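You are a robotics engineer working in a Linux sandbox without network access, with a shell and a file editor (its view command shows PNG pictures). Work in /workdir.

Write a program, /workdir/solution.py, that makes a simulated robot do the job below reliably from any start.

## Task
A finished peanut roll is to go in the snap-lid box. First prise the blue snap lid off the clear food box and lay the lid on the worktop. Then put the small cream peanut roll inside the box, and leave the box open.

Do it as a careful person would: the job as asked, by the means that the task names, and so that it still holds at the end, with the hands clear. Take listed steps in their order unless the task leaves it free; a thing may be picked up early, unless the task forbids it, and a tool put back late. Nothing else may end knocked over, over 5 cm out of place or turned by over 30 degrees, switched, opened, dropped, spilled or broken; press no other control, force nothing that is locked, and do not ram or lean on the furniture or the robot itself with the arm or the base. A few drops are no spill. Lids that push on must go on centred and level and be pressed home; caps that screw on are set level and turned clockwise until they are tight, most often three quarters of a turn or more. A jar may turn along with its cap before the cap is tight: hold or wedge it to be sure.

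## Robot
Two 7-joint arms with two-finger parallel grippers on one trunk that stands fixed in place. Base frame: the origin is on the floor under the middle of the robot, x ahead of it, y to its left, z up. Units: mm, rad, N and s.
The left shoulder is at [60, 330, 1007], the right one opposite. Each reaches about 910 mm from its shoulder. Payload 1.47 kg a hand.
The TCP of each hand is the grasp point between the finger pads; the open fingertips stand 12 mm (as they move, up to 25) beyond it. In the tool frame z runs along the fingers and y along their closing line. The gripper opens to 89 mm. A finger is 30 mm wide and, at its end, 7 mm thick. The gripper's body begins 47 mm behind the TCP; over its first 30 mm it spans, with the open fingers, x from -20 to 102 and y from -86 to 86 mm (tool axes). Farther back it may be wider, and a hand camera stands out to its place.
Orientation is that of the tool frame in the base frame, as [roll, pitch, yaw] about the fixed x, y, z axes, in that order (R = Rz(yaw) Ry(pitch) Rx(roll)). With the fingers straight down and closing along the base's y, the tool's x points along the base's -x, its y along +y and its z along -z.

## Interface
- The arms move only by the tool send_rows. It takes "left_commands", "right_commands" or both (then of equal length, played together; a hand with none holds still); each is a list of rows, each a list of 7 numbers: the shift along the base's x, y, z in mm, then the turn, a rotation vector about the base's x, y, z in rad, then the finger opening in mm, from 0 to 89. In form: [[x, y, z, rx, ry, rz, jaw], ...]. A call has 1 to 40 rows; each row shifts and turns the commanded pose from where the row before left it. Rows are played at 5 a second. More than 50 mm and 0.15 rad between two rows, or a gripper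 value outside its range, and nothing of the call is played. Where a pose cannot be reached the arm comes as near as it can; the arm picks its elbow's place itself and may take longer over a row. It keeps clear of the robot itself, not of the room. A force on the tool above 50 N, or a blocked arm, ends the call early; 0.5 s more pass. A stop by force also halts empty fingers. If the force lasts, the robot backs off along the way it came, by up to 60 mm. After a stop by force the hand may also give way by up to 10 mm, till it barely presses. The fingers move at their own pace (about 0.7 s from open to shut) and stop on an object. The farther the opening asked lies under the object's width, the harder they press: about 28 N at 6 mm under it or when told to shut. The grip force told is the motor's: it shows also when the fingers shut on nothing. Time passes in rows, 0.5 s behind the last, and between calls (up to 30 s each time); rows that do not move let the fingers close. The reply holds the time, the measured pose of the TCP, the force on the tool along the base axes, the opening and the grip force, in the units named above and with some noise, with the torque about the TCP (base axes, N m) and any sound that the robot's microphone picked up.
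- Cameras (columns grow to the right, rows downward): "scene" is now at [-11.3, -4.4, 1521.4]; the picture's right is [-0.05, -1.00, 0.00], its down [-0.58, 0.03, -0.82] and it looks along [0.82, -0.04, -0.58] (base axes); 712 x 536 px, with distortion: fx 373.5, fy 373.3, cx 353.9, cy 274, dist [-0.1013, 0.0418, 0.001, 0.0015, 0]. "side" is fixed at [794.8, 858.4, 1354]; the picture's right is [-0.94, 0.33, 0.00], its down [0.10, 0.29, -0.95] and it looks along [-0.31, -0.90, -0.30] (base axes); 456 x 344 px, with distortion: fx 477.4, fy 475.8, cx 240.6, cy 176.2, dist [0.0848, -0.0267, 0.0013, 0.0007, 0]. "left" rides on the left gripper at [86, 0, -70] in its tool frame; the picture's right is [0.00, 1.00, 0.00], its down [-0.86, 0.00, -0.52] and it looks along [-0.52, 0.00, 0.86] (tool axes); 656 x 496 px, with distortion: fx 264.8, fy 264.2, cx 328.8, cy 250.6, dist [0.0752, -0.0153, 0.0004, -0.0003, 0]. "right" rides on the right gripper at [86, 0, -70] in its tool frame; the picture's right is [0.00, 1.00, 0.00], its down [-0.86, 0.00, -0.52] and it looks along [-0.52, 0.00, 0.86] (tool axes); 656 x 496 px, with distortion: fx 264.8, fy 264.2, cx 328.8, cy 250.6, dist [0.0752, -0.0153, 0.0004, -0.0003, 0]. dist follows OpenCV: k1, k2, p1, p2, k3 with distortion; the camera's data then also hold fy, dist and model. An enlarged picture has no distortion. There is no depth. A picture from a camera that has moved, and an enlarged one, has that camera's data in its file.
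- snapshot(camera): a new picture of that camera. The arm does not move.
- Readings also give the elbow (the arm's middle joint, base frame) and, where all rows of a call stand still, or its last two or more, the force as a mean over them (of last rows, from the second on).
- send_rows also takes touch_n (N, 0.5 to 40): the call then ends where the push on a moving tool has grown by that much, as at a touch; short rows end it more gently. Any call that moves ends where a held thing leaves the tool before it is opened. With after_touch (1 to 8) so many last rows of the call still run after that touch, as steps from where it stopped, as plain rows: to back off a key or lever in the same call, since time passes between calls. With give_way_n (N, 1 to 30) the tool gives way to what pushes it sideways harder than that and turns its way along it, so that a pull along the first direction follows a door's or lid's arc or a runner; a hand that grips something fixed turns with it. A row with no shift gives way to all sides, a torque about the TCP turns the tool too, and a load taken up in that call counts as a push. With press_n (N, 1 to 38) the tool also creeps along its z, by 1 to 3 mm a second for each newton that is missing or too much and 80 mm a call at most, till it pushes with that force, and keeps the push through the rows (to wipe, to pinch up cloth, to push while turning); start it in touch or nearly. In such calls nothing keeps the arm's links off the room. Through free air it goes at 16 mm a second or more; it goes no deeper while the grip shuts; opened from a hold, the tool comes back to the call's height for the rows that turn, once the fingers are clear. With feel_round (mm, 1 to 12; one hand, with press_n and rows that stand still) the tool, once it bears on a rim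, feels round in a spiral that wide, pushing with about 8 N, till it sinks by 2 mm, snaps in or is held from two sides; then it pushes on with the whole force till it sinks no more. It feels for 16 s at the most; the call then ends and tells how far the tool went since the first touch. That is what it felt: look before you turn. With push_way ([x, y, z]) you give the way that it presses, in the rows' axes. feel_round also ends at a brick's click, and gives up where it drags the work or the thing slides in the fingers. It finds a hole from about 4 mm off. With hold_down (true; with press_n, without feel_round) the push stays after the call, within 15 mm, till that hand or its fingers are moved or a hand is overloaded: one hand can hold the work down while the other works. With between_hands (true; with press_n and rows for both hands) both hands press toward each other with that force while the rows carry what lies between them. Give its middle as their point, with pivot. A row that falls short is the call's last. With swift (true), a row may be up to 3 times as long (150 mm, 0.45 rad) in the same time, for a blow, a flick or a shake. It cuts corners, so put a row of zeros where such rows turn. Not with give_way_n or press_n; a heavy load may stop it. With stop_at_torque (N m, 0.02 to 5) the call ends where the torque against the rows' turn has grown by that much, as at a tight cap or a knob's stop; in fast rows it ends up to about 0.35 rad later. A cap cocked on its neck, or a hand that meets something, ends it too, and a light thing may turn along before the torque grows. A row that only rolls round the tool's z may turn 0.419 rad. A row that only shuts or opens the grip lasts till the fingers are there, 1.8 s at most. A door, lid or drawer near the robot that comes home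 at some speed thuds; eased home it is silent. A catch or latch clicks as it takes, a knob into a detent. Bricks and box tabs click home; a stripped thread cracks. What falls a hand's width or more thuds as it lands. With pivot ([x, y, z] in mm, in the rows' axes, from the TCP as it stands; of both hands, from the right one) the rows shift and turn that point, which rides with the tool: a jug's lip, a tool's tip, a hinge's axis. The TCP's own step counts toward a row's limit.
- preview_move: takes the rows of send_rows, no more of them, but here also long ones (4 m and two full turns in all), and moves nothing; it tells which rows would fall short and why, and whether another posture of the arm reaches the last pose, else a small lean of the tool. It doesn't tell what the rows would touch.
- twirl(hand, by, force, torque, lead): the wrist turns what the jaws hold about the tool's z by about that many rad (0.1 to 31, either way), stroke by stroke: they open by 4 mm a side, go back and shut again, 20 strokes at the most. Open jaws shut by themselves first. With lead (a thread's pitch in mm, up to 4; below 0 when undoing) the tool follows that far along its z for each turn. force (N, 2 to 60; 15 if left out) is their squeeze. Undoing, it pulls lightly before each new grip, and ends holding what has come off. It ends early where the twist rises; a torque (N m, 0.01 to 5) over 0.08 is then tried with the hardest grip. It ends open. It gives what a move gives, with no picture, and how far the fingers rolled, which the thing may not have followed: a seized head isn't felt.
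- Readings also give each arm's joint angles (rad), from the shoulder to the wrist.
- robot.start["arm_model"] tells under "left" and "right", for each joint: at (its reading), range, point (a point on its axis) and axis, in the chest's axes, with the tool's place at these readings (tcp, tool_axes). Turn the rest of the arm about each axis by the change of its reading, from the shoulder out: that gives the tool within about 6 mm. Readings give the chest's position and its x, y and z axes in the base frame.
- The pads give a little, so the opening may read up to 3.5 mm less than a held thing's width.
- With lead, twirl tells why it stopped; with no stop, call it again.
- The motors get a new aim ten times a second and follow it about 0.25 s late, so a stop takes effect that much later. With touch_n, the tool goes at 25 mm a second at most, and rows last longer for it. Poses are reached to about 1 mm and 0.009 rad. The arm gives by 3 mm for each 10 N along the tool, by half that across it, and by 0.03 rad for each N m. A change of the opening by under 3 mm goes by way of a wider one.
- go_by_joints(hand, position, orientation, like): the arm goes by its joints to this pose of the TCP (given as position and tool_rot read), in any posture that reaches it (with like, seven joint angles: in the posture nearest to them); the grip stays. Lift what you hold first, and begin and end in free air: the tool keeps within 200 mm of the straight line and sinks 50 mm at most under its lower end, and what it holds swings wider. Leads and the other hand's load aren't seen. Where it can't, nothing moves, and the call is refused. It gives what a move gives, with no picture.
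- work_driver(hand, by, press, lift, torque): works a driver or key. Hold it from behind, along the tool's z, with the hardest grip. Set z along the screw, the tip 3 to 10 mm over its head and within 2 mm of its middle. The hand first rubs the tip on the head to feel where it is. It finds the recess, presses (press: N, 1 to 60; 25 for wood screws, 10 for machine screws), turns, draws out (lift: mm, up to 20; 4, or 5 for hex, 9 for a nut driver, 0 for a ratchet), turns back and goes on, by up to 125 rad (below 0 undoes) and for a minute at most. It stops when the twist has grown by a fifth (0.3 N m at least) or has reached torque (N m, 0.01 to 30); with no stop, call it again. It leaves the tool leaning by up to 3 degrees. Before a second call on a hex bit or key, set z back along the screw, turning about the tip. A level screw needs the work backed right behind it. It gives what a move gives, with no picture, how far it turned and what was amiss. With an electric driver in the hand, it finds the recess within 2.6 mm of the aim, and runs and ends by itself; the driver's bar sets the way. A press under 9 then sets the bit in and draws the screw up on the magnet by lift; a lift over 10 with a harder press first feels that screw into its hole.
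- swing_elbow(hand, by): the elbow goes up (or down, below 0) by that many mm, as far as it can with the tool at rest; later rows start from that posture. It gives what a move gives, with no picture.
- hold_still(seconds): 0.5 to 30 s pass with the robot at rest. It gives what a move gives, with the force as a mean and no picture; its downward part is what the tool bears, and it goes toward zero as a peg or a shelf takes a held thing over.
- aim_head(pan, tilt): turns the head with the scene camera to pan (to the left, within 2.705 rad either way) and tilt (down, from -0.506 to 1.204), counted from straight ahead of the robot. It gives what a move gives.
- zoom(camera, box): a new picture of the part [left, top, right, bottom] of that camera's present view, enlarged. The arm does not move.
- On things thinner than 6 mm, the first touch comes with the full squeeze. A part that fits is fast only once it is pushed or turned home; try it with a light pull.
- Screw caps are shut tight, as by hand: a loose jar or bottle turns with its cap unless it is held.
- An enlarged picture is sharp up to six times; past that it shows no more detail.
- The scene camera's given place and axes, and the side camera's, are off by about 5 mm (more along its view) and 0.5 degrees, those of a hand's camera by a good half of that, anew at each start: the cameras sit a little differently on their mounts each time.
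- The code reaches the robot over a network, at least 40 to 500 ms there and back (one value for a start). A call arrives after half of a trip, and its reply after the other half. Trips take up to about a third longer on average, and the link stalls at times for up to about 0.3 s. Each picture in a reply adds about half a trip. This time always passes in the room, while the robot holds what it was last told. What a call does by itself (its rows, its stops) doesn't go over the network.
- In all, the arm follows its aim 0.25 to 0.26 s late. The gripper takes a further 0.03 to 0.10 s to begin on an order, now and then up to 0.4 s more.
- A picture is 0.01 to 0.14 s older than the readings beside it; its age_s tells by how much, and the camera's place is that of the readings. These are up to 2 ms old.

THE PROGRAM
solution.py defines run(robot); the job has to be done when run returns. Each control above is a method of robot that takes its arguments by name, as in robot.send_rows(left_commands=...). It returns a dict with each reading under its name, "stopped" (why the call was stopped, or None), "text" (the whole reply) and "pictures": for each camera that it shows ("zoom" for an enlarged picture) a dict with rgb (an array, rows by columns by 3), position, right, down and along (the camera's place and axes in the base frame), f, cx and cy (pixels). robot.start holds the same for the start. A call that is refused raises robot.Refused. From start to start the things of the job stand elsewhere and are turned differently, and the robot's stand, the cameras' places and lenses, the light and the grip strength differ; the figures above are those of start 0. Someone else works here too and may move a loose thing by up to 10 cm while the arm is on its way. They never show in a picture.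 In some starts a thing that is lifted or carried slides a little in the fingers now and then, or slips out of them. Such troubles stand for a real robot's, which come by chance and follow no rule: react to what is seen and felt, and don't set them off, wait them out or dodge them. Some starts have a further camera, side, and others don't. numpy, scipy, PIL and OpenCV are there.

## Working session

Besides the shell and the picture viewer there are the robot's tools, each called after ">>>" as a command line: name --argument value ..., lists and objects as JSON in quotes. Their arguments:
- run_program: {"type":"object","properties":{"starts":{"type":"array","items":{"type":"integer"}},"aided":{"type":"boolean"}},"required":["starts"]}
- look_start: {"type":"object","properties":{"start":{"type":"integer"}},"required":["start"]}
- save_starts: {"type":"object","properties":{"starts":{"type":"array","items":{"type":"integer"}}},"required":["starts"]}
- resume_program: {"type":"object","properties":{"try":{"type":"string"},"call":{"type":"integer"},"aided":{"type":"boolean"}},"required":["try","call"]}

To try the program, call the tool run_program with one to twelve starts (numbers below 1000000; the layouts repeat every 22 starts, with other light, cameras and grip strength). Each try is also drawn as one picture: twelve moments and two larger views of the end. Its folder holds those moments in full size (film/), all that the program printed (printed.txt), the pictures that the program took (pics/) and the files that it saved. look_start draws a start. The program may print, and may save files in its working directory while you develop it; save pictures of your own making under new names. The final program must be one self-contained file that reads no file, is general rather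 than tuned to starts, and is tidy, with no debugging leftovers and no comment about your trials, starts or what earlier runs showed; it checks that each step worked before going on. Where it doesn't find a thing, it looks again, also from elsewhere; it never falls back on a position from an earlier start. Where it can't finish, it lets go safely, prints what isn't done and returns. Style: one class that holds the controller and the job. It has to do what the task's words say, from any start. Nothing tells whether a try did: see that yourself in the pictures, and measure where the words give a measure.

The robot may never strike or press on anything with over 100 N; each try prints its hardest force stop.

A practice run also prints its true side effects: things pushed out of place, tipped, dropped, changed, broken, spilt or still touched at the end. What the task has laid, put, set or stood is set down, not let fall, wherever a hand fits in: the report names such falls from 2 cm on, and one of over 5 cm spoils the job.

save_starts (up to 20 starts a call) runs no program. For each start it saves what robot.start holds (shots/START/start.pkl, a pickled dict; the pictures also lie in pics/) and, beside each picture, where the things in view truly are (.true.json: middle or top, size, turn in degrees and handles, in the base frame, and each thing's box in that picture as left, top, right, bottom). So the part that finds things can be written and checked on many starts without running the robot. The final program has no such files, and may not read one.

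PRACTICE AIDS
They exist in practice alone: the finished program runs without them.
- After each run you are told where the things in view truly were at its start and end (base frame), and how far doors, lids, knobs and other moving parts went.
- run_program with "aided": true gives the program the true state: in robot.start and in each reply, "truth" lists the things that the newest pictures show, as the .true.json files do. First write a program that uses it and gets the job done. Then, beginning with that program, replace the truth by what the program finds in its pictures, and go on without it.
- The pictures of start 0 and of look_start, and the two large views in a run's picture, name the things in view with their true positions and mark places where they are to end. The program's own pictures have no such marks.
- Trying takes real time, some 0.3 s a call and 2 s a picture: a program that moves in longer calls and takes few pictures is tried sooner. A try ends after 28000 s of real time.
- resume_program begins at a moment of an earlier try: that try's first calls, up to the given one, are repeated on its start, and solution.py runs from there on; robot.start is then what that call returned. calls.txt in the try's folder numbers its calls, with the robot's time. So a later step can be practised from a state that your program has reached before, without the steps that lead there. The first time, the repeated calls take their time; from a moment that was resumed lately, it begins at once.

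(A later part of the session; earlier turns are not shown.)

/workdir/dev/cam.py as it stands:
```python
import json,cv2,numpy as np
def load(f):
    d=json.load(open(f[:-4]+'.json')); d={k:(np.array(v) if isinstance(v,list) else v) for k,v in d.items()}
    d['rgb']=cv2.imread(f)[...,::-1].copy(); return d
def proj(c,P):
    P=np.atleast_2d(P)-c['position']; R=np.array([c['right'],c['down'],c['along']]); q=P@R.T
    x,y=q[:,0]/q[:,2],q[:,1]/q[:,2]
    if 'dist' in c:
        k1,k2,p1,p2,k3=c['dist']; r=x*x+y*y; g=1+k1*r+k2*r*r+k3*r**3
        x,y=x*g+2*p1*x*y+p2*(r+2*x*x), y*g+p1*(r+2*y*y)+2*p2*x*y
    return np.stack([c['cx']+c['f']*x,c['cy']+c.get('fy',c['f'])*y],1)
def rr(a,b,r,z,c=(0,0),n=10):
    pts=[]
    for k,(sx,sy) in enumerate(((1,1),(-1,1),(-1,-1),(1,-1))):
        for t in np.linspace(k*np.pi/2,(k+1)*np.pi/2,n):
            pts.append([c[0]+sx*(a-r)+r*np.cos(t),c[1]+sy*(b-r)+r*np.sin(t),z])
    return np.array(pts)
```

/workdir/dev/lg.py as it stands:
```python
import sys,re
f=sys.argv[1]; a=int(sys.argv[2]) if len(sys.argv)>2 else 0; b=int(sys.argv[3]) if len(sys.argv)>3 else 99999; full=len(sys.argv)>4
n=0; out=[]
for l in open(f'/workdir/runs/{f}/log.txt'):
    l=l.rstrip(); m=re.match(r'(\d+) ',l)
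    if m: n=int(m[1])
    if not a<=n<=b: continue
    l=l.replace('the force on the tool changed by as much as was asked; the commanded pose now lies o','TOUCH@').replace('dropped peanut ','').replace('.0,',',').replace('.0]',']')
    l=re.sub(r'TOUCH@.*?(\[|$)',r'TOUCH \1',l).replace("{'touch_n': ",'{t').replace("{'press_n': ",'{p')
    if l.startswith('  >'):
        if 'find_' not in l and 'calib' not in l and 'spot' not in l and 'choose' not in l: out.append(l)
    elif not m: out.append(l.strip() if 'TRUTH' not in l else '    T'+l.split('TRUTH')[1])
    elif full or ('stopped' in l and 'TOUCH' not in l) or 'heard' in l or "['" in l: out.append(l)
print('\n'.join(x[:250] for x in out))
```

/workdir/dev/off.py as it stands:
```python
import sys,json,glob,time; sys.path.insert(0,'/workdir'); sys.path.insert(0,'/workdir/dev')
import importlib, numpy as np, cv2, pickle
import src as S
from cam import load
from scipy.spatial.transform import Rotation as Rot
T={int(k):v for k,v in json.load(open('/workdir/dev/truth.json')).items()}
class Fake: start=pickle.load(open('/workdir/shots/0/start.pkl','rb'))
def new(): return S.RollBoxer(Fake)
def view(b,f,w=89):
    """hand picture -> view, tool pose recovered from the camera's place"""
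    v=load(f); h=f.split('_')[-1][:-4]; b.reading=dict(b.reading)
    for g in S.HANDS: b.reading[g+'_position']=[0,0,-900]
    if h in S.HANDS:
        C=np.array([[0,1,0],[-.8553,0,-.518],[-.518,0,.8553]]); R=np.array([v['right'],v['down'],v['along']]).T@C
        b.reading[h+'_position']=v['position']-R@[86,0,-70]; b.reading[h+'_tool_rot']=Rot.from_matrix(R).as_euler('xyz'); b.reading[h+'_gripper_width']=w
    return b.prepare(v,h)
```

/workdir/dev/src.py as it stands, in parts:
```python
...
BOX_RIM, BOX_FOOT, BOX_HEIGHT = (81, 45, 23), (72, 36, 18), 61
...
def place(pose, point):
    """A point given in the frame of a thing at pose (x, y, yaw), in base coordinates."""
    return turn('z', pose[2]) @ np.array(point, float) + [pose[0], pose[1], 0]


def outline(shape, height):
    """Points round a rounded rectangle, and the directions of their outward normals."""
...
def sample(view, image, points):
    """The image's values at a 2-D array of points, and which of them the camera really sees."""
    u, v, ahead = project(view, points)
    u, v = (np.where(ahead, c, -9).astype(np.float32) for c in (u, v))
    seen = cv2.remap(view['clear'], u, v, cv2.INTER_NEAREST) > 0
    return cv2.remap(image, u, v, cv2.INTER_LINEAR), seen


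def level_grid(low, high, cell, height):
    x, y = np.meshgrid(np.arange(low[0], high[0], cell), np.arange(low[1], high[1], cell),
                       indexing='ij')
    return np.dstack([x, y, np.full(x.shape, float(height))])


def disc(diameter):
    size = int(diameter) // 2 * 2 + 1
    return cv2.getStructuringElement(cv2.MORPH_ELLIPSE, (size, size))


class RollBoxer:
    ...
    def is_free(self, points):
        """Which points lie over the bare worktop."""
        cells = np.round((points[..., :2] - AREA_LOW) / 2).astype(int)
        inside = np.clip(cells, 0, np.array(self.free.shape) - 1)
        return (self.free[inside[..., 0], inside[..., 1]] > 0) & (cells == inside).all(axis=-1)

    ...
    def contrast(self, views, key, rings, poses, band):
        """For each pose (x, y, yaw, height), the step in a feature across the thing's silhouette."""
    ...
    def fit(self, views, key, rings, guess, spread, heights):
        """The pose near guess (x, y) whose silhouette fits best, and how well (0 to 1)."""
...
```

>>> run_program --starts '[1,18,23,100,101,102,103,104,105,106,107,110]' --aided true

```text
start 1: the program ran to its end; ended at 243 s after 126 calls; force stops 0; side effects: none; picture: runs/024_start1/film.png
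truly, at the start (base frame, mm): food box middle [600.0, -51.0, 900.0], turned 0.0 degrees; frying cupboard worktop top [758.0, -230.0, 870.0], turned -90.0 degrees; dropped peanut roll middle [625.0, 198.0, 875.0], turned 150.0 degrees; lid middle [600.0, -51.0, 929.0], turned 0.0 degrees; kitchen scale tare button middle [512.0, 495.0, 929.0], slid to -0.0 (shut 0.0, open 2.0)
truly, at the end (base frame, mm): food box middle [602.0, -53.0, 900.0], turned 1.0 degrees; frying cupboard worktop top [758.0, -230.0, 870.0], turned -90.0 degrees; dropped peanut roll middle [601.0, -56.0, 879.0], turned 91.0 degrees; kitchen scale tare button middle [512.0, 495.0, 929.0], slid to -0.0 (shut 0.0, open 2.0); kitchen scale middle [598.0, 550.0, 919.0], turned -90.0 degrees; lid middle [592.0, -274.0, 888.0], turned 0.0 degrees; colander middle [850.0, -250.0, 932.0], turned 0.0 degrees
truly, parts that move: kitchen scale tare button slides from 0 (shut) to 2 (open) mm: -0 at the start, -0 to -0 on the way, -0 at the end; deep fryer heat dial turns from 270 (shut) to 0 (open) degrees: 270 at the start, 270 to 270 on the way, 270 at the end; left frying cupboard door turns from 0 (shut) to 108 (open) degrees: 0 at the start, 0 to 0 on the way, 0 at the end
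Done: the lid lies on the worktop and the roll is in the open box.

start 18: the program ran to its end; ended at 201 s after 122 calls; force stops 0; side effects: none; picture: runs/024_start18/film.png
truly, at the start (base frame, mm): food box middle [600.0, -153.0, 900.0], turned 0.0 degrees; frying cupboard worktop top [758.0, -230.0, 870.0], turned -90.0 degrees; dropped peanut roll middle [613.0, 72.0, 875.0], turned -162.0 degrees; lid middle [600.0, -153.0, 929.0], turned 0.0 degrees
truly, at the end (base frame, mm): food box middle [597.0, -152.0, 900.0], turned -1.0 degrees; frying cupboard worktop top [758.0, -230.0, 870.0], turned -90.0 degrees; dropped peanut roll middle [600.0, -154.0, 879.0], turned -90.0 degrees; kitchen scale tare button middle [512.0, 495.0, 929.0], slid to -0.0 (shut 0.0, open 2.0); lid middle [570.0, -332.0, 888.0], turned -1.0 degrees; kitchen scale middle [598.0, 550.0, 919.0], turned -90.0 degrees; colander middle [850.0, -250.0, 932.0], turned 0.0 degrees
truly, parts that move: kitchen scale tare button slides from 0 (shut) to 2 (open) mm: -0 at the start, -0 to -0 on the way, -0 at the end; deep fryer heat dial turns from 270 (shut) to 0 (open) degrees: 270 at the start, 270 to 270 on the way, 270 at the end; left frying cupboard door turns from 0 (shut) to 108 (open) degrees: 0 at the start, 0 to 0 on the way, 0 at the end; right frying cupboard door turns from 0 (shut) to 108 (open) degrees: 0 at the start, 0 to 0 on the way, 0 at the end
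Done: the lid lies on the worktop and the roll is in the open box.

start 23: the program ran to its end; ended at 266 s after 128 calls; force stops 0; side effects: none; picture: runs/024_start23/film.png
truly, at the start (base frame, mm): food box middle [600.0, -51.0, 900.0], turned 0.0 degrees; frying cupboard worktop top [758.0, -230.0, 870.0], turned -90.0 degrees; dropped peanut roll middle [625.0, 198.0, 875.0], turned 150.0 degrees; lid middle [600.0, -51.0, 929.0], turned 0.0 degrees
truly, at the end (base frame, mm): food box middle [602.0, -52.0, 900.0], turned 1.0 degrees; frying cupboard worktop top [758.0, -230.0, 870.0], turned -90.0 degrees; dropped peanut roll middle [601.0, -52.0, 879.0], turned 91.0 degrees; kitchen scale tare button middle [512.0, 495.0, 929.0], slid to -0.0 (shut 0.0, open 2.0); kitchen scale middle [598.0, 550.0, 919.0], turned -90.0 degrees; lid middle [594.0, -272.0, 888.0], turned 0.0 degrees; colander middle [850.0, -250.0, 932.0], turned 0.0 degrees
truly, parts that move: kitchen scale tare button slides from 0 (shut) to 2 (open) mm: -0 at the start, -0 to -0 on the way, -0 at the end; left frying cupboard door turns from 0 (shut) to 108 (open) degrees: 0 at the start, 0 to 0 on the way, 0 at the end
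Done: the lid lies on the worktop and the roll is in the open box.

start 100: the program ran to its end; ended at 221 s after 122 calls; force stops 0; side effects: none; picture: runs/024_start100/film.png
truly, at the start (base frame, mm): food box middle [650.0, -134.0, 900.0], turned 0.0 degrees; frying cupboard worktop top [808.0, -230.0, 870.0], turned -90.0 degrees; dropped peanut roll middle [591.0, 41.0, 875.0], turned 58.0 degrees; lid middle [650.0, -134.0, 929.0], turned 0.0 degrees
truly, at the end (base frame, mm): food box middle [652.0, -135.0, 900.0], turned -1.0 degrees; frying cupboard worktop top [808.0, -230.0, 870.0], turned -90.0 degrees; dropped peanut roll middle [658.0, -137.0, 879.0], turned 91.0 degrees; kitchen scale tare button middle [562.0, 495.0, 929.0], slid to -0.0 (shut 0.0, open 2.0); lid middle [623.0, 186.0, 888.0], turned 1.0 degrees; kitchen scale middle [648.0, 550.0, 919.0], turned -90.0 degrees; colander middle [900.0, -250.0, 932.0], turned 0.0 degrees
truly, parts that move: kitchen scale tare button slides from 0 (shut) to 2 (open) mm: -0 at the start, -0 to -0 on the way, -0 at the end; deep fryer heat dial turns from 270 (shut) to 0 (open) degrees: 270 at the start, 270 to 270 on the way, 270 at the end; left frying cupboard door turns from 0 (shut) to 108 (open) degrees: 0 at the start, 0 to 0 on the way, 0 at the end
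Done: the lid lies on the worktop and the roll is in the open box.

start 101: the program ran to its end; ended at 200 s after 123 calls; force stops 0; side effects: none; picture: runs/024_start101/film.png
truly, at the start (base frame, mm): food box middle [600.0, -193.0, 900.0], turned 0.0 degrees; frying cupboard worktop top [758.0, -330.0, 870.0], turned -90.0 degrees; dropped peanut roll middle [671.0, -101.0, 875.0], turned 113.0 degrees; lid middle [600.0, -193.0, 929.0], turned 0.0 degrees
truly, at the end (base frame, mm): food box middle [601.0, -195.0, 900.0], turned -1.0 degrees; frying cupboard worktop top [758.0, -330.0, 870.0], turned -90.0 degrees; dropped peanut roll middle [600.0, -195.0, 879.0], turned 90.0 degrees; kitchen scale tare button middle [512.0, 395.0, 929.0], slid to -0.0 (shut 0.0, open 2.0); kitchen scale middle [598.0, 450.0, 919.0], turned -90.0 degrees; lid middle [601.0, 35.0, 888.0], turned 0.0 degrees; colander middle [850.0, -350.0, 932.0], turned 0.0 degrees
truly, parts that move: kitchen scale tare button slides from 0 (shut) to 2 (open) mm: -0 at the start, -0 to -0 on the way, -0 at the end; left frying cupboard door turns from 0 (shut) to 108 (open) degrees: 0 at the start, 0 to 0 on the way, 0 at the end
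Done: the lid lies on the worktop and the roll is in the open box.

start 102: the program ran to its end; ended at 203 s after 128 calls; force stops 0; side effects: none; picture: runs/024_start102/film.png
truly, at the start (base frame, mm): food box middle [600.0, -82.0, 900.0], turned 0.0 degrees; frying cupboard worktop top [758.0, -230.0, 870.0], turned -90.0 degrees; dropped peanut roll middle [649.0, 153.0, 875.0], turned 21.0 degrees; lid middle [600.0, -82.0, 929.0], turned 0.0 degrees
truly, at the end (base frame, mm): food box middle [602.0, -81.0, 900.0], turned -1.0 degrees; frying cupboard worktop top [758.0, -230.0, 870.0], turned -90.0 degrees; dropped peanut roll middle [608.0, -77.0, 879.0], turned 89.0 degrees; kitchen scale tare button middle [512.0, 495.0, 929.0], slid to -0.0 (shut 0.0, open 2.0); lid middle [599.0, -270.0, 888.0], turned -1.0 degrees; kitchen scale middle [598.0, 550.0, 919.0], turned -90.0 degrees; colander middle [850.0, -250.0, 932.0], turned 0.0 degrees
truly, parts that move: kitchen scale tare button slides from 0 (shut) to 2 (open) mm: -0 at the start, -0 to -0 on the way, -0 at the end; deep fryer heat dial turns from 270 (shut) to 0 (open) degrees: 270 at the start, 270 to 270 on the way, 270 at the end; left frying cupboard door turns from 0 (shut) to 108 (open) degrees: 0 at the start, 0 to 0 on the way, 0 at the end
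Done: the lid lies on the worktop and the roll is in the open box.

start 103: the program ran to its end; ended at 213 s after 128 calls; force stops 0; side effects: none; picture: runs/024_start103/film.png
truly, at the start (base frame, mm): food box middle [600.0, -143.0, 900.0], turned 0.0 degrees; frying cupboard worktop top [758.0, -330.0, 870.0], turned -90.0 degrees; dropped peanut roll middle [563.0, -244.0, 875.0], turned 144.0 degrees; lid middle [600.0, -143.0, 929.0], turned 0.0 degrees
truly, at the end (base frame, mm): food box middle [602.0, -142.0, 900.0], turned -2.0 degrees; frying cupboard worktop top [758.0, -330.0, 870.0], turned -90.0 degrees; dropped peanut roll middle [601.0, -145.0, 879.0], turned 89.0 degrees; kitchen scale tare button middle [512.0, 395.0, 929.0], slid to -0.0 (shut 0.0, open 2.0); kitchen scale middle [598.0, 450.0, 919.0], turned -90.0 degrees; lid middle [602.0, 67.0, 888.0], turned 0.0 degrees
truly, parts that move: kitchen scale tare button slides from 0 (shut) to 2 (open) mm: -0 at the start, -0 to -0 on the way, -0 at the end; left frying cupboard door turns from 0 (shut) to 108 (open) degrees: 0 at the start, 0 to 0 on the way, 0 at the end
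Done: the lid lies on the worktop and the roll is in the open box.

start 104: the program ran to its end; ended at 249 s after 125 calls; force stops 0; side effects: none; picture: runs/024_start104/film.png
truly, at the start (base frame, mm): food box middle [556.0, -50.0, 900.0], turned 0.0 degrees; frying cupboard worktop top [758.0, -280.0, 870.0], turned -90.0 degrees; dropped peanut roll middle [726.0, 104.0, 875.0], turned -169.0 degrees; lid middle [556.0, -50.0, 929.0], turned 0.0 degrees; kitchen scale tare button middle [512.0, 445.0, 929.0], slid to -0.0 (shut 0.0, open 2.0)
truly, at the end (base frame, mm): food box middle [561.0, -51.0, 900.0], turned 0.0 degrees; frying cupboard worktop top [758.0, -280.0, 870.0], turned -90.0 degrees; dropped peanut roll middle [560.0, -47.0, 879.0], turned 91.0 degrees; kitchen scale tare button middle [512.0, 445.0, 929.0], slid to -0.0 (shut 0.0, open 2.0); kitchen scale middle [598.0, 500.0, 919.0], turned -90.0 degrees; lid middle [580.0, -281.0, 888.0], turned 0.0 degrees
truly, parts that move: kitchen scale tare button slides from 0 (shut) to 2 (open) mm: -0 at the start, -0 to -0 on the way, -0 at the end; left frying cupboard door turns from 0 (shut) to 108 (open) degrees: 0 at the start, 0 to 0 on the way, 0 at the end; deep fryer heat dial turns from 270 (shut) to 0 (open) degrees: 270 at the start, 270 to 270 on the way, 270 at the end
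Done: the lid lies on the worktop and the roll is in the open box.

start 105: the program ran to its end; ended at 258 s after 167 calls; force stops 0; side effects: none; picture: runs/024_start105/film.png
truly, at the start (base frame, mm): food box middle [527.0, -50.0, 900.0], turned 0.0 degrees; frying cupboard worktop top [758.0, -280.0, 870.0], turned -90.0 degrees; dropped peanut roll middle [507.0, 35.0, 875.0], turned -179.0 degrees; lid middle [527.0, -50.0, 929.0], turned 0.0 degrees; kitchen scale tare button middle [512.0, 445.0, 929.0], slid to -0.0 (shut 0.0, open 2.0)
truly, at the end (base frame, mm): food box middle [525.0, -45.0, 900.0], turned 0.0 degrees; frying cupboard worktop top [758.0, -280.0, 870.0], turned -90.0 degrees; dropped peanut roll middle [527.0, -45.0, 879.0], turned 89.0 degrees; kitchen scale tare button middle [512.0, 445.0, 929.0], slid to -0.0 (shut 0.0, open 2.0); kitchen scale middle [598.0, 500.0, 919.0], turned -90.0 degrees; lid middle [578.0, -276.0, 888.0], turned -1.0 degrees
truly, parts that move: kitchen scale tare button slides from 0 (shut) to 2 (open) mm: -0 at the start, -0 to -0 on the way, -0 at the end; left frying cupboard door turns from 0 (shut) to 108 (open) degrees: 0 at the start, 0 to 0 on the way, 0 at the end
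Done: the lid lies on the worktop and the roll is in the open box.

start 106: the program ran to its end; ended at 231 s after 124 calls; force stops 0; side effects: none; picture: runs/024_start106/film.png
truly, at the start (base frame, mm): food box middle [600.0, -153.0, 900.0], turned 0.0 degrees; frying cupboard worktop top [758.0, -230.0, 870.0], turned -90.0 degrees; dropped peanut roll middle [613.0, 72.0, 875.0], turned -162.0 degrees; lid middle [600.0, -153.0, 929.0], turned 0.0 degrees
truly, at the end (base frame, mm): food box middle [603.0, -153.0, 900.0], turned 0.0 degrees; frying cupboard worktop top [758.0, -230.0, 870.0], turned -90.0 degrees; dropped peanut roll middle [612.0, -161.0, 879.0], turned -91.0 degrees; kitchen scale tare button middle [512.0, 495.0, 929.0], slid to -0.0 (shut 0.0, open 2.0); lid middle [609.0, 226.0, 888.0], turned 1.0 degrees; kitchen scale middle [598.0, 550.0, 919.0], turned -90.0 degrees; colander middle [850.0, -250.0, 932.0], turned 0.0 degrees
truly, parts that move: kitchen scale tare button slides from 0 (shut) to 2 (open) mm: -0 at the start, -0 to -0 on the way, -0 at the end; deep fryer heat dial turns from 270 (shut) to 0 (open) degrees: 270 at the start, 270 to 270 on the way, 270 at the end; left frying cupboard door turns from 0 (shut) to 108 (open) degrees: 0 at the start, 0 to 0 on the way, 0 at the end; top sink unit drawer slides from 0 (shut) to 475 (open) mm: 0 at the start, 0 to 0 on the way, 0 at the end
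Done: the lid lies on the worktop and the roll is in the open box.

start 107: the program ran to its end; ended at 363 s after 214 calls; force stops 0; side effects: none; picture: runs/024_start107/film.png
truly, at the start (base frame, mm): food box middle [650.0, -183.0, 900.0], turned 0.0 degrees; frying cupboard worktop top [808.0, -280.0, 870.0], turned -90.0 degrees; dropped peanut roll middle [695.0, 90.0, 875.0], turned 88.0 degrees; lid middle [650.0, -183.0, 929.0], turned 0.0 degrees
truly, at the end (base frame, mm): food box middle [651.0, -184.0, 900.0], turned 1.0 degrees; frying cupboard worktop top [808.0, -280.0, 870.0], turned -90.0 degrees; dropped peanut roll middle [650.0, -187.0, 879.0], turned -87.0 degrees; kitchen scale tare button middle [562.0, 445.0, 929.0], slid to -0.0 (shut 0.0, open 2.0); lid middle [641.0, -4.0, 888.0], turned 0.0 degrees; kitchen scale middle [648.0, 500.0, 919.0], turned -90.0 degrees; colander middle [900.0, -300.0, 932.0], turned 0.0 degrees
truly, parts that move: kitchen scale tare button slides from 0 (shut) to 2 (open) mm: -0 at the start, -0 to -0 on the way, -0 at the end; left frying cupboard door turns from 0 (shut) to 108 (open) degrees: 0 at the start, 0 to 0 on the way, 0 at the end; deep fryer heat dial turns from 270 (shut) to 0 (open) degrees: 270 at the start, 270 to 270 on the way, 270 at the end
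Done: the lid lies on the worktop and the roll is in the open box.

start 110: the program ran to its end; ended at 202 s after 124 calls; force stops 0; side effects: none; picture: runs/024_start110/film.png
truly, at the start (base frame, mm): food box middle [600.0, -177.0, 900.0], turned 0.0 degrees; frying cupboard worktop top [758.0, -280.0, 870.0], turned -90.0 degrees; dropped peanut roll middle [511.0, 70.0, 875.0], turned 111.0 degrees; lid middle [600.0, -177.0, 929.0], turned 0.0 degrees
truly, at the end (base frame, mm): food box middle [601.0, -178.0, 900.0], turned 0.0 degrees; frying cupboard worktop top [758.0, -280.0, 870.0], turned -90.0 degrees; dropped peanut roll middle [611.0, -180.0, 879.0], turned 93.0 degrees; kitchen scale tare button middle [512.0, 445.0, 929.0], slid to -0.0 (shut 0.0, open 2.0); lid middle [662.0, 2.0, 888.0], turned 1.0 degrees; kitchen scale middle [598.0, 500.0, 919.0], turned -90.0 degrees; colander middle [850.0, -300.0, 932.0], turned 0.0 degrees
truly, parts that move: kitchen scale tare button slides from 0 (shut) to 2 (open) mm: -0 at the start, -0 to -0 on the way, -0 at the end; deep fryer heat dial turns from 270 (shut) to 0 (open) degrees: 270 at the start, 270 to 270 on the way, 270 at the end; left frying cupboard door turns from 0 (shut) to 108 (open) degrees: 0 at the start, 0 to 0 on the way, 0 at the end
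Done: the lid lies on the worktop and the roll is in the open box.
```

```bash
cd /workdir; python3 dev/dist.py '024_*'; for d in runs/024_*; do python3 dev/lg.py $(basename $d) 0 200 1 | grep -m1 "{p6}" | cut -c1-150; done; python3 dev/lg.py 024_start107 85 214 1 | cut -c1-170
```

```text
024_start1 {} []
024_start100 {} []
024_start101 {} []
024_start102 {} []
024_start103 {} []
024_start104 {} []
024_start105 {'pick_roll': 2, 'pinch': 2, 'set_roll_aside': 1} []
024_start106 {} []
024_start107 {'pick_roll': 3, 'pinch': 2, 'put_in_box': 2, 'set_roll_aside': 1} []
024_start110 {} []
024_start18 {} []
024_start23 {} []
66 send 127.4 l [593.6, 14.1, 953.2] F[0.5, 6.3, 0.1] w0.0/22.4 r [593.8, -120.7, 953.7] F[0.3, -6.6, 0] w0.0/21.8 {p6}
66 send 123.7 l [643.7, -66.9, 951.4] F[-0.2, 6.8, -0.6] w0.0/22.0 r [642.4, -201.8, 953.5] F[-0.4, -6.5, 0.6] w0.1/22.5 {p6}
66 send 114.2 l [595, -127.6, 952.3] F[-0.5, 6.1, -0.3] w0.2/20.0 r [594.5, -262.3, 954.7] F[-0.6, -6.8, -0.5] w0.1/19.3 {p6}
69 send 110.6 l [595.3, -13.2, 949.8] F[0, 6.3, -0.7] w0.3/22.0 r [591.9, -147.4, 950.4] F[1, -6.7, -0.1] w0.2/21.7 {p6}
65 send 119.9 l [594.6, -74.8, 954] F[-0.6, 5.9, 0.4] w0.1/21.9 r [593, -209.4, 955.3] F[-0.1, -5.4, 0.8] w0.1/21.7 {p6}
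67 send 130.6 l [551, 16.5, 951.8] F[-0.3, 6.5, -0.4] w0.0/17.7 r [550.6, -118.5, 951.1] F[0.2, -6.2, -0.2] w0.0/18.0 {p6}
72 send 112.8 l [523, 21.9, 952.9] F[0.3, 6.6, 0.3] w0.1/21.4 r [521.3, -113, 953.2] F[0.6, -6.4, 0.1] w0.1/22.0 {p6}
67 send 127.5 l [596.9, -86.2, 952.7] F[-0.1, 6.3, -0.2] w0.0/15.2 r [595.5, -220.7, 953.9] F[-0.3, -4.8, -0.5] w0.1/14.9 {p6}
69 send 126.6 l [645, -117.1, 950.6] F[-0.9, 5.2, -0.1] w0.0/21.9 r [643.1, -251.7, 952.7] F[-0.6, -5.3, 0.4] w0.0/22.2 {p6}
67 send 112.0 l [593.1, -110.8, 950.9] F[0.7, 6.2, 0.1] w0.0/16.2 r [594.1, -245.6, 952.9] F[0.6, -6.3, 0.1] w0.0/16.1 {p6}
66 send 111.2 l [592.7, -85.2, 951.6] F[0, 6.5, 0.2] w0.0/21.4 r [592, -220, 952.1] F[-0.3, -6.3, 0.7] w0.0/22.3 {p6}
65 send 135.1 l [594, 15.6, 952.4] F[-0.6, 5.7, 0.2] w0.4/21.9 r [595, -119.4, 952.9] F[0, -5.8, -0.2] w0.0/21.6 {p6}
86 send 154.5 r [469.2, -330.9, 1140.7] F[0.1, -0.2, -0.5] w89.0/0.1
87 send 156.3 l [592.3, 82.5, 1137.7] F[-0.3, -0.7, 0.4] w88.9/0.1
  > measure_roll
< measure_roll [694.6, 88.2, -90]
< find_roll [694.6, 88.2, -90]
  > pick_roll
< choose_grasp (np.float64(12.633662907310315), 'left', 12, (180, 0, -6))
90 send 159.6 r [469.6, -330.7, 1140.6] F[0.24, 0.06, 0.16] w89.0/0.1
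91 send 161.3 l [684.1, 88.3, 1074.8] F[0.2, -0.3, 0.5] w27.5/0.1
92 send 166.1 l [691.1, 88.1, 977.3] F[0.6, 0.2, -0.7] w27.5/0.0 {t4}
  > measure_roll
< measure_roll [694.2, 88.4, -90]
95 send 169.6 l [691.4, 88.4, 942.5] F[0.4, 0.9, 0.6] w27.5/0.0 {t4}
  > measure_roll
< measure_roll [694.6, 89, -90]
98 send 172.0 l [692.8, 87.1, 913.5] F[-0.2, 0.1, -0.5] w27.5/0.1
99 send 173.1 l [692.4, 88.8, 913.5] F[-0.4, -0.4, -0.6] w27.5/0.0
100 send 176.8 l [692.4, 89.5, 897] F[0, 0.2, 0.6] w27.9/0.2 {t2} stopped in row 14 (left hand): TOUCH 
101 send 177.9 l [692.4, 89.5, 897] F[0.1, 0.1, -1] w17.8/0.0
  > pinch
102 send 179.4 l [692.4, 89.5, 897] F[0.14, -0.1, 0.16] w14.6/0.0
103 send 181.2 l [692.4, 89.5, 897] F[0.13, 0.01, 0.06] w11.0/1.0
    T 103 roll [695, 90, 875] 89.0 6
< pinch True
104 send 182.3 l [692.1, 89.5, 912.1] F[0.4, -0.4, 0.3] w11.0/1.0
    T 104 roll [694, 90, 890] 89.0 6
< pick_roll left
  > put_in_box
105 send 183.5 l [692.1, 89.5, 912.2] F[-0.02, 0.14, 0.01] w11.0/1.6
106 send 185.4 l [692.2, 90.2, 976.2] F[0.2, 0.1, 0.6] w11.0/0.2
    T 106 roll [694, 91, 954] 89.0 6
107 hold 186.7
108 send 191.1 l [633.6, -159, 980.4] F[0.4, -0.9, 0.7] w11.0/1.2
    T 108 roll [638, -166, 960] 89.0 24
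fit veil [653.7, -183.4, 0, 0] 0.19
fit veil [568.7, -298.9, 68, 0] 0.42
< find_box [568.7, -298.9, 68]
< put_in_box False
  > set_roll_aside
110 send 194.3 l [607.6, -125.1, 981.3] F[-0.2, 0.2, -0.1] w11.0/0.6
    T 110 roll [612, -132, 961] 89.0 24
111 send 196.6 l [609.2, -124.2, 953.5] F[0.5, -0.2, -0.1] w11.0/0.9 {t3} stopped in row 5 (left hand): TOUCH 
    T 111 food box [652, -185, 900] 0.0 0
    T 111 roll [614, -131, 933] 89.0 24
112 send 198.4 l [609.3, -124.4, 954.1] F[0.17, 0.11, 1.41] w18.9/0.1
    T 112 food box [651, -185, 900] 1.0 0
    T 112 roll [615, -107, 875] -50.0 6
113 send 199.8 l [610.5, -126.4, 981.9] F[-0.7, -0.3, 0.5] w19.2/0.1
< set_roll_aside None
114 send 201.1 l [607.9, -125.2, 1071.4] F[-0.6, 0, -0.3] w19.2/0.1 r [469.7, -330.8, 1140.5] F[-0.3, 0.5, 0.5] w89.0/0.0
115 send 204.6 l [499.9, 298.8, 1139.8] F[-0.9, -0.4, -0.7] w88.7/0.0 r [499, -300.8, 1140.5] F[0.5, -0.2, -0.1] w89.0/0.0
118 send 207.1 l [559.5, 228, 1139.1] F[-0.3, 0.3, -0.7] w88.7/0.1 r [558.9, -231.1, 1140.4] F[0.3, -1.1, -0.3] w89.0/0.0
121 send 210.0 l [519.6, 119.9, 1140.8] F[0.4, 0, -0.2] w88.7/0.1 r [517.9, -120.8, 1141.3] F[-0.4, 0.3, -0.2] w89.0/0.1
fit blue [640.3, -5, -0.5, 11.5] 0.84
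< find_lid [640.3, -5, -0.5, 11.5]
edge 516
fit veil [571.2, -310.4, -10.5, 0] 0.05
fit veil [650.2, -185.4, 1.5, 0] 0.47
< find_box [650.2, -185.4, 1.5]
< pale_spots [[614, -107, 875.4], [855, -272, 875.4], [553, -59, 875.4], [508, -422, 875.4], [507, -355, 875.4], [863, -471, 875.4]]
124 send 221.8 l [469, 328.4, 1140.8] F[-0.3, 0.7, 0.1] w88.7/0.0
125 send 224.0 r [613.4, -149.8, 1139.5] F[0.7, -0.5, -0.3] w89.0/0.0
  > measure_roll
< measure_roll [615.4, -109.8, -49]
< find_roll [615.4, -109.8, -49]
  > pick_roll
< choose_grasp (np.float64(48.19111087230845), 'right', 27.504545078950137, (315, 0, 0))
128 send 227.5 l [469.2, 328.5, 1140.6] F[0.1, 0.04, 0.05] w88.7/0.0
129 send 229.1 r [607.4, -110.1, 1064.5] F[0.6, 0.7, -0.1] w43.9/0.0
130 send 233.6 r [606.9, -108.7, 974.7] F[-0.7, -0.2, -0.2] w43.9/0.0 {t4}
< pick_roll None
131 send 235.0 l [469.4, 328.2, 1140.6] F[0.3, 1, -0.5] w88.7/0.0 r [604.7, -109.2, 1070.1] F[0.5, 0.2, -0.4] w43.9/0.0
132 send 237.3 l [499.1, 299.5, 1141.6] F[-0.6, -0.6, -0.5] w88.7/0.1 r [497.7, -300.5, 1141.2] F[0, -0.2, 0] w88.8/0.1
135 send 239.8 l [559.6, 227.2, 1141.9] F[-0.1, -0.2, 0.3] w88.7/0.1 r [559.9, -230.6, 1139.1] F[-0.4, -0.8, 0.2] w88.8/0.1
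138 send 242.8 l [518, 120, 1142] F[-1, -0.2, -0.1] w88.7/0.1 r [519.5, -119.8, 1140.1] F[-0.4, 0.6, 0.4] w88.8/0.1
fit blue [640.5, -4.7, -0.5, 11.5] 0.84
< find_lid [640.5, -4.7, -0.5, 11.5]
edge 516
fit veil [650.2, -185.4, 1.5, 0] 0.61
< find_box [650.2, -185.4, 1.5]
< pale_spots [[612, -104, 875.4], [856, -268, 875.4], [553, -59, 875.4], [855, -436, 875.4], [508, -356, 875.4], [507, -422, 875.4]]
141 send 251.3 l [469.7, 330, 1138.6] F[-0.4, 0.2, 0.6] w88.7/0.1
142 send 255.1 r [617.1, -150.5, 1139.1] F[0.2, -0.4, 0.1] w88.8/0.1
  > measure_roll
< measure_roll [615.6, -109.8, -45]
< find_roll [615.6, -109.8, -45]
  > pick_roll
< choose_grasp (np.float64(44.353482387620964), 'right', 27.504545078950137, (315, 0, 0))
145 send 259.3 l [469.9, 329.5, 1138.7] F[0.44, 0.06, 0.22] w88.7/0.0
146 send 260.8 r [615.1, -111.4, 1063.9] F[0.9, 0.9, -0.1] w44.0/0.0
147 send 265.3 r [614.5, -111, 974.6] F[0.1, 1.1, -0.3] w44.0/0.0 {t4}
  > measure_roll
< measure_roll [612.6, -104.9, -48]
150 send 268.9 r [612.7, -105.3, 938] F[0.2, 0.4, -0.3] w44.0/0.0 {t4}
  > measure_roll
< measure_roll [613.2, -103.9, -45]
153 send 271.3 r [612.2, -104.9, 908.5] F[0.9, 0.1, 0] w44.0/0.1
154 send 272.4 r [612.9, -105.1, 910.8] F[0.9, 0.3, 0.4] w44.0/0.1
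155 send 276.1 r [612.5, -103.9, 893.9] F[0.4, -0.8, 0.5] w44.0/0.1 {t2} stopped in row 14 (right hand): TOUCH 
156 send 277.6 r [613.2, -104.5, 895.1] F[-0.1, 0.3, 0.6] w33.8/0.1
  > pinch
157 send 279.1 r [613.2, -104.5, 895.3] F[0.02, 0.02, 0.17] w29.9/0.1
    T 157 roll [614, -106, 875] -52.0 6
158 send 280.7 r [613.2, -104.5, 895.5] F[-0.13, 0.04, 0.69] w26.3/0.0
    T 158 roll [613, -106, 875] -56.0 6
159 send 282.2 r [613.1, -104.5, 895.4] F[0.22, 0.18, 0.15] w28.0/0.0
160 send 283.9 r [613.1, -104.5, 895.5] F[-0.23, 0.24, 0.12] w23.9/0.1
    T 160 roll [613, -106, 875] -59.0 6
161 send 285.5 r [613.1, -104.5, 895.5] F[0.04, 0.07, 0.35] w24.8/0.0
162 send 287.1 r [613.1, -104.5, 895.6] F[0.08, -0.05, 0.13] w20.8/0.1
    T 162 roll [613, -107, 875] -66.0 6
163 hold 288.4
164 hold 289.6
165 hold 290.9
166 hold 292.1
167 hold 293.3
168 send 294.8 r [613.1, -104.5, 895.6] F[0.03, 0.03, -0.06] w24.9/0.0
169 send 296.6 r [613.1, -104.5, 895.6] F[-0.1, 0.15, 0.03] w20.9/0.0
170 hold 297.8
171 hold 299.0
172 hold 300.2
173 hold 301.4
174 hold 302.7
175 send 304.2 r [613.1, -104.5, 895.6] F[0.07, -0.15, -0.15] w24.2/0.0
176 send 305.9 r [613.1, -104.5, 895.6] F[-0.2, -0.06, 0.05] w20.0/0.1
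    T 176 roll [613, -107, 875] -67.0 6
177 hold 307.1
178 hold 308.4
179 hold 309.6
180 hold 310.9
181 hold 312.1
182 send 313.6 r [613.1, -104.5, 895.6] F[-0.13, 0.09, -0.01] w22.1/0.1
183 send 315.4 r [613.1, -104.5, 895.6] F[0.22, -0.02, 0.29] w17.9/0.1
    T 183 roll [613, -107, 875] -71.0 6
184 send 316.9 r [613.1, -104.5, 895.6] F[-0.11, 0.14, -0.16] w20.1/0.1
185 send 318.9 r [613.1, -104.5, 895.6] F[0.06, -0.17, -0.04] w16.0/0.0
    T 185 roll [612, -104, 875] -90.0 6
186 send 320.4 r [613.1, -104.5, 895.6] F[-0.13, -0.07, 0.28] w17.9/0.2
187 send 322.2 r [613.1, -104.5, 895.6] F[-0.19, 0.07, 0.16] w12.6/0.0
    T 187 roll [612, -104, 875] -88.0 6
188 send 323.7 r [613.1, -104.5, 895.6] F[-0.22, 0.06, 0.02] w14.0/0.1
189 send 325.3 r [613.2, -104.3, 895.8] F[0.28, 0.09, 0.1] w10.8/1.6
    T 189 roll [613, -104, 875] -88.0 6
< pinch True
190 send 326.4 r [610.8, -104.4, 910.4] F[1.3, 1, -0.4] w10.8/0.7
    T 190 roll [611, -104, 889] -88.0 6
< pick_roll right
  > put_in_box
191 send 327.5 r [611, -104.5, 910.3] F[-0.04, -0.26, -0.15] w10.8/1.4
192 send 329.5 r [611.9, -104.2, 975.5] F[-0.2, 0.9, 0] w10.8/1.4
    T 192 roll [612, -103, 955] -88.0 6
193 send 332.0 r [651.2, -183, 977] F[-0.2, 0.1, 0.8] w10.8/1.0
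    T 193 roll [651, -182, 956] -87.0 6
    T 194 roll [651, -183, 956] -87.0 6
fit veil [650.2, -184.9, 1, 0] 0.48
< find_box [650.2, -184.9, 1]
195 send 333.6 r [649.4, -185.7, 976] F[-0.7, -0.7, 0.5] w10.8/1.1
    T 195 roll [649, -185, 955] -87.0 6
196 send 337.0 r [649.9, -187.8, 910.7] F[-0.4, -0.1, 0.6] w10.8/1.1 {t3}
    T 196 roll [650, -187, 890] -87.0 6
197 send 339.8 r [650.5, -186.7, 899.1] F[-0.1, -0.2, -0.1] w10.8/1.2 {t2} stopped in row 8 (right hand): TOUCH 
    T 197 food box [651, -184, 900] 1.0 0
    T 197 roll [650, -186, 879] -87.0 8
198 send 340.7 r [650.8, -188.3, 902.3] F[-0.5, 0.5, 0.1] w10.8/1.5
    T 198 roll [651, -187, 882] -87.0 8
199 send 342.4 r [650.7, -188.1, 902.3] F[0.02, -0.2, 0.05] w19.7/0.1
    T 199 roll [650, -187, 879] -87.0 6
200 send 344.8 r [650.3, -186.1, 976.2] F[0.1, -0.4, 0.7] w19.7/0.0
< put_in_box True
201 send 346.2 l [469.7, 329.3, 1138.6] F[0, 0, -0.3] w88.7/0.2 r [648.2, -186.8, 1072.5] F[0, -0.1, -0.7] w19.7/0.2
202 send 348.5 l [501.9, 298.8, 1138.3] F[0.5, 0.5, 0] w88.7/0.1 r [499.1, -301.3, 1141.7] F[0.5, -0.4, -0.4] w88.8/0.1
205 send 351.0 l [560.5, 229.6, 1138.1] F[0.6, 0.3, -0.7] w88.7/0.0 r [561, -232.1, 1139.7] F[-0.5, -0.5, -0.4] w88.8/0.1
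208 send 353.9 l [518.9, 119.1, 1136.9] F[0, -0.2, -0.7] w88.7/0.1 r [521.4, -122.1, 1139.6] F[-0.6, 0.3, -0.3] w88.8/0.0
fit blue [640.1, -4.9, 0, 11.5] 0.84
< find_lid [640.1, -4.9, 0, 11.5]
edge 516
fit veil [650.2, -185.4, 1, 0] 0.62
< find_box [650.2, -185.4, 1]
< pale_spots [[856, -267, 875.4], [599, -116, 875.4], [553, -59, 875.4], [652, -185, 875.4], [508, -356, 875.4], [855, -436, 875.4]]
211 send 360.4 l [468.8, 330.4, 1138.8] F[-0.1, 0.5, 0] w88.7/0.1
212 send 362.2 r [614.2, -148, 1141.2] F[0.9, 0.5, -0.3] w88.8/0.1
  > measure_roll
< measure_roll [649.2, -187.6, -90]
< find_roll [649.2, -187.6, -90]
```

```bash
cd /workdir; cat dev/vb.py; ls runs/024_start107/find_box*; cd dev; python3 reg.py find_box '024_*' '023_*' '022_*'; python3 vb.py 024_start107/find_box_109.pkl
```

```text
from off import *
from src import *
out=[]
for f in sys.argv[1:]:
    d=pickle.load(open('/workdir/runs/'+f,'rb')); b=new(); b.__dict__.update(d['st'])
    for v in d['v']: v['rgb']=v['rgb'].astype(np.float32)
    r=b.find_box(d['v']); t=d['truth']['food box']; print(f,r,t)
    for v in d['v'][:2]:
        im=np.ascontiguousarray((v['rgb']*(0.4+0.6*v['clear'])[...,None]).astype(np.uint8)[...,::-1]); ve=cv2.cvtColor((v['veil']*v['clear']*255).astype(np.uint8),cv2.COLOR_GRAY2BGR)
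        for ring in (outline(BOX_FOOT, 1), outline(BOX_RIM, BOX_HEIGHT - 1)):
            u,vv,_=project(v,ring[0]@turn('z',t[1]).T+[*t[0][:2],b.top])
            for a,c in zip(u,vv): cv2.circle(ve,(int(a),int(c)),1,(0,0,255),-1)
        out.append(np.vstack([im,ve]))
cv2.imwrite('/tmp/m.png',np.hstack(out))
runs/024_start107/find_box_085.pkl
runs/024_start107/find_box_109.pkl
runs/024_start107/find_box_123.pkl
runs/024_start107/find_box_140.pkl
runs/024_start107/find_box_194.pkl
runs/024_start107/find_box_210.pkl
('024_start107/109', 'WRONG', [-83.3, -114.9, 69.0, 1, [np.float64(0.19), np.float64(0.42)]])
{'ok': 98, 'neg': 0, 'MISS': 0, 'WRONG': 1} mean [-0.8 -0.1  0.2] sd [1.  0.8 0.5] max [3.5 1.9 2. ]
lowest q [(np.float64(0.39), 1), (np.float64(0.4), 1), (np.float64(0.44), 1), (np.float64(0.47), 6), (np.float64(0.48), 1), (np.float64(0.48), 1), (np.float64(0.48), 1), (np.float64(0.52), 6), (np.float64(0.52), 6), (np.float64(0.53), 1), (np.float64(0.53), 1), (np.float64(0.53), 1)]
024_start107/find_box_109.pkl [ 568.73796688 -298.86619176   68.        ] ([652.0, -184.0, 900.0], -1.0, 0)
```

View /tmp/m.png

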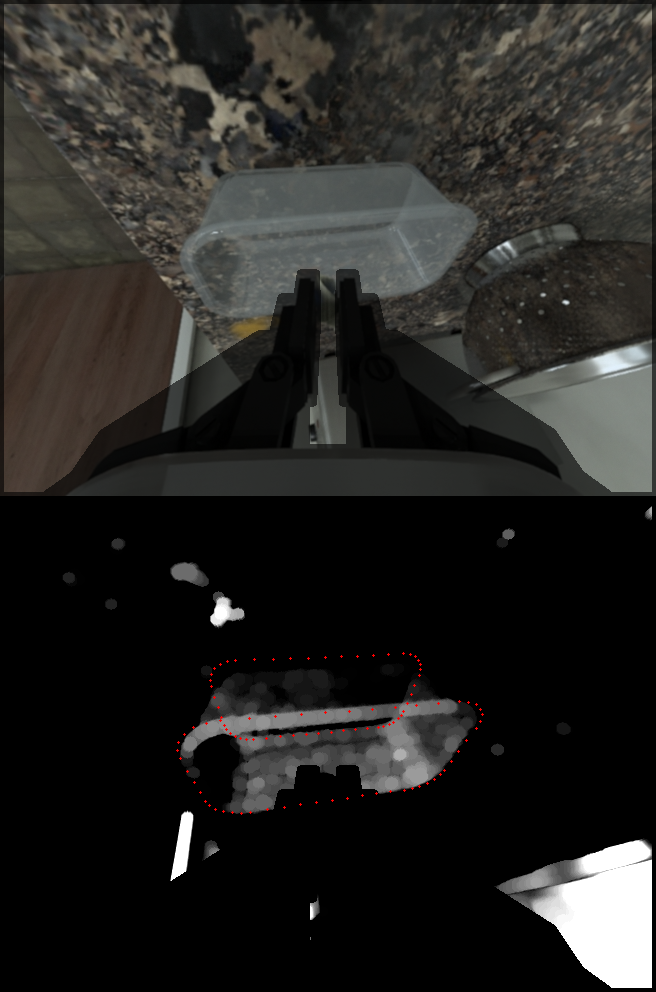

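```bash
cd /workdir/dev; cat off.py; nproc; cat > t15.py <<'E'
from off import *
from src import *
from multiprocessing import Pool
def feats(b,view,kind):
    centre = place(b.box, (0, 0, b.top))
    around = level_grid(b.box[:2] - 170, b.box[:2] + 170, 4, b.top)
    size = 9 * view['f'] / np.linalg.norm(centre - view['position'])
    m=view['rgb'].min(axis=2)
    darkest = cv2.morphologyEx(m, cv2.MORPH_OPEN, disc(size))
    def rel(im):
        values, seen = sample(view, im, around); seen &= b.is_free(around)
        return im/(np.median(values[seen])+1e-3)
    if kind[0]=='A':
        return np.clip((rel(darkest+1)-kind[1])/kind[2],0,1).astype(np.float32)
    if kind[0]=='B':  # contrast of the specks
        light=cv2.morphologyEx(view['rgb'].max(axis=2), cv2.MORPH_CLOSE, disc(size))
        return np.clip((rel((darkest+3)/(light+3))-kind[1])/kind[2],0,1).astype(np.float32)
    if kind[0]=='C':  # blueness
        bl=cv2.morphologyEx(view['rgb'][...,2], cv2.MORPH_OPEN, disc(size))
        light=cv2.morphologyEx(view['rgb'][...,0], cv2.MORPH_CLOSE, disc(size))
        return np.clip((np.sqrt(rel((bl+3)/(light+3))*rel(bl+1))-kind[1])/kind[2],0,1).astype(np.float32)
K=[('A',1.05,.5),('A',1.05,.25),('B',1.1,.4),('B',1.15,.25),('C',1.05,.4),('C',1.1,.25),('C',1.05,.25)]
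def one(f):
    d=pickle.load(open(f,'rb')); b=new(); b.__dict__.update(d['st']); t=d['truth']['food box']
    b.box=np.array([*t[0][:2],t[1]],float)
    vs=d['v']
    for v in vs: v['rgb']=v['rgb'].astype(np.float32)
    rings = [outline(BOX_RIM, BOX_HEIGHT - 4), outline(BOX_RIM, BOX_HEIGHT - 1)]
    out=[]
    sh=np.arange(-120,121,8); poses=np.array(list(itertools.product(b.box[0]+sh,b.box[1]+sh,range(-90,90,10),(0,))),float)
    far=(np.linalg.norm(poses[:,:2]-b.box[:2],axis=1)>45)|(np.abs(poses[:,2])>25); poses=poses[far]
    for k in K:
        for v in vs: v['veil']=feats(b,v,k)
        p,q=b.fit(vs,'veil',rings,b.box,8,(0,))
        s=np.concatenate([b.contrast(vs,'veil',rings,part,4) for part in np.array_split(poses,5)])
        out.append((q,s.max(),np.linalg.norm(p[:2]-b.box[:2])))
    return len(vs),f,out
if __name__=='__main__':
    fs=sorted(f for p in sys.argv[1:] for f in glob.glob(f'/workdir/runs/{p}/find_box_*.pkl'))
    fs=[f for i,f in enumerate(fs) if len(pickle.load(open(f,'rb'))['v'])==1 or i%3==0]
    rs=Pool(4).map(one,fs)
    for n in (1,6):
        a=np.array([r[2] for r in rs if r[0]==n]); print(n,len(a))
        for i,k in enumerate(K): print(k,'true q low',np.sort(a[:,i,0])[:4].round(2),'med',np.median(a[:,i,0]).round(2),'false high',np.sort(a[:,i,1])[-4:].round(2),'margin',np.sort(a[:,i,0]-a[:,i,1])[:3].round(2),'err',np.sort(a[:,i,2])[-3:].round(1))
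E
time python3 t15.py '024_*' '023_*' '022_*'
```

```text
import sys,json,glob,time; sys.path.insert(0,'/workdir'); sys.path.insert(0,'/workdir/dev')
import importlib, numpy as np, cv2, pickle
import src as S
from cam import load
from scipy.spatial.transform import Rotation as Rot
T={int(k):v for k,v in json.load(open('/workdir/dev/truth.json')).items()}
class Fake: start=pickle.load(open('/workdir/shots/0/start.pkl','rb'))
def new(): return S.RollBoxer(Fake)
def view(b,f,w=89):
    """hand picture -> view, tool pose recovered from the camera's place"""
    v=load(f); h=f.split('_')[-1][:-4]; b.reading=dict(b.reading)
    for g in S.HANDS: b.reading[g+'_position']=[0,0,-900]
    if h in S.HANDS:
        C=np.array([[0,1,0],[-.8553,0,-.518],[-.518,0,.8553]]); R=np.array([v['right'],v['down'],v['along']]).T@C
        b.reading[h+'_position']=v['position']-R@[86,0,-70]; b.reading[h+'_tool_rot']=Rot.from_matrix(R).as_euler('xyz'); b.reading[h+'_gripper_width']=w
    return b.prepare(v,h)
2
1 33
('A', 1.05, 0.5) true q low [0.22 0.38 0.39 0.43] med 0.58 false high [0.4  0.4  0.41 0.43] margin [-0.18  0.01  0.04] err [3.2 3.5 3.6]
('A', 1.05, 0.25) true q low [0.34 0.41 0.42 0.43] med 0.62 false high [0.42 0.42 0.43 0.46] margin [-0.04 -0.    0.02] err [3.5 3.8 6.7]
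('B', 1.1, 0.4) true q low [0.02 0.03 0.07 0.1 ] med 0.2 false high [0.28 0.28 0.31 0.34] margin [-0.07 -0.06 -0.06] err [17.5 18.8 20.2]
('B', 1.15, 0.25) true q low [0.   0.02 0.03 0.06] med 0.23 false high [0.34 0.34 0.35 0.38] margin [-0.13 -0.13 -0.1 ] err [14.  16.  20.2]
('C', 1.05, 0.4) true q low [0.19 0.28 0.38 0.39] med 0.48 false high [0.41 0.42 0.43 0.45] margin [-0.15 -0.06 -0.01] err [3.2 3.5 4. ]
('C', 1.1, 0.25) true q low [0.21 0.31 0.38 0.42] med 0.53 false high [0.42 0.42 0.43 0.47] margin [-0.17 -0.05 -0.02] err [4.1 5.  7. ]
('C', 1.05, 0.25) true q low [0.31 0.39 0.4  0.42] med 0.56 false high [0.42 0.42 0.43 0.46] margin [-0.07 -0.    0.03] err [5.5 6.5 7. ]
6 14
('A', 1.05, 0.5) true q low [0.54 0.56 0.59 0.6 ] med 0.61 false high [0.26 0.27 0.27 0.29] margin [0.34 0.34 0.35] err [1.8 2.2 3.5]
('A', 1.05, 0.25) true q low [0.52 0.52 0.55 0.55] med 0.6 false high [0.27 0.28 0.28 0.3 ] margin [0.28 0.28 0.32] err [1.8 2.2 3.5]
('B', 1.1, 0.4) true q low [0.09 0.11 0.19 0.19] med 0.23 false high [0.16 0.16 0.18 0.18] margin [0.01 0.03 0.05] err [2.  2.7 4. ]
('B', 1.15, 0.25) true q low [0.08 0.12 0.2  0.22] med 0.27 false high [0.19 0.19 0.2  0.21] margin [0.   0.03 0.04] err [2.  3.2 4. ]
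('C', 1.05, 0.4) true q low [0.49 0.5  0.52 0.54] med 0.57 false high [0.25 0.26 0.26 0.27] margin [0.26 0.27 0.28] err [2.1 2.7 3.5]
('C', 1.1, 0.25) true q low [0.5  0.51 0.56 0.56] med 0.62 false high [0.27 0.27 0.28 0.28] margin [0.27 0.28 0.29] err [2.1 2.2 3.5]
('C', 1.05, 0.25) true q low [0.49 0.49 0.57 0.57] med 0.61 false high [0.27 0.28 0.28 0.29] margin [0.26 0.27 0.31] err [2.1 2.2 3.5]
real	5m16.215s
user	7m47.510s
sys	2m7.410s
```

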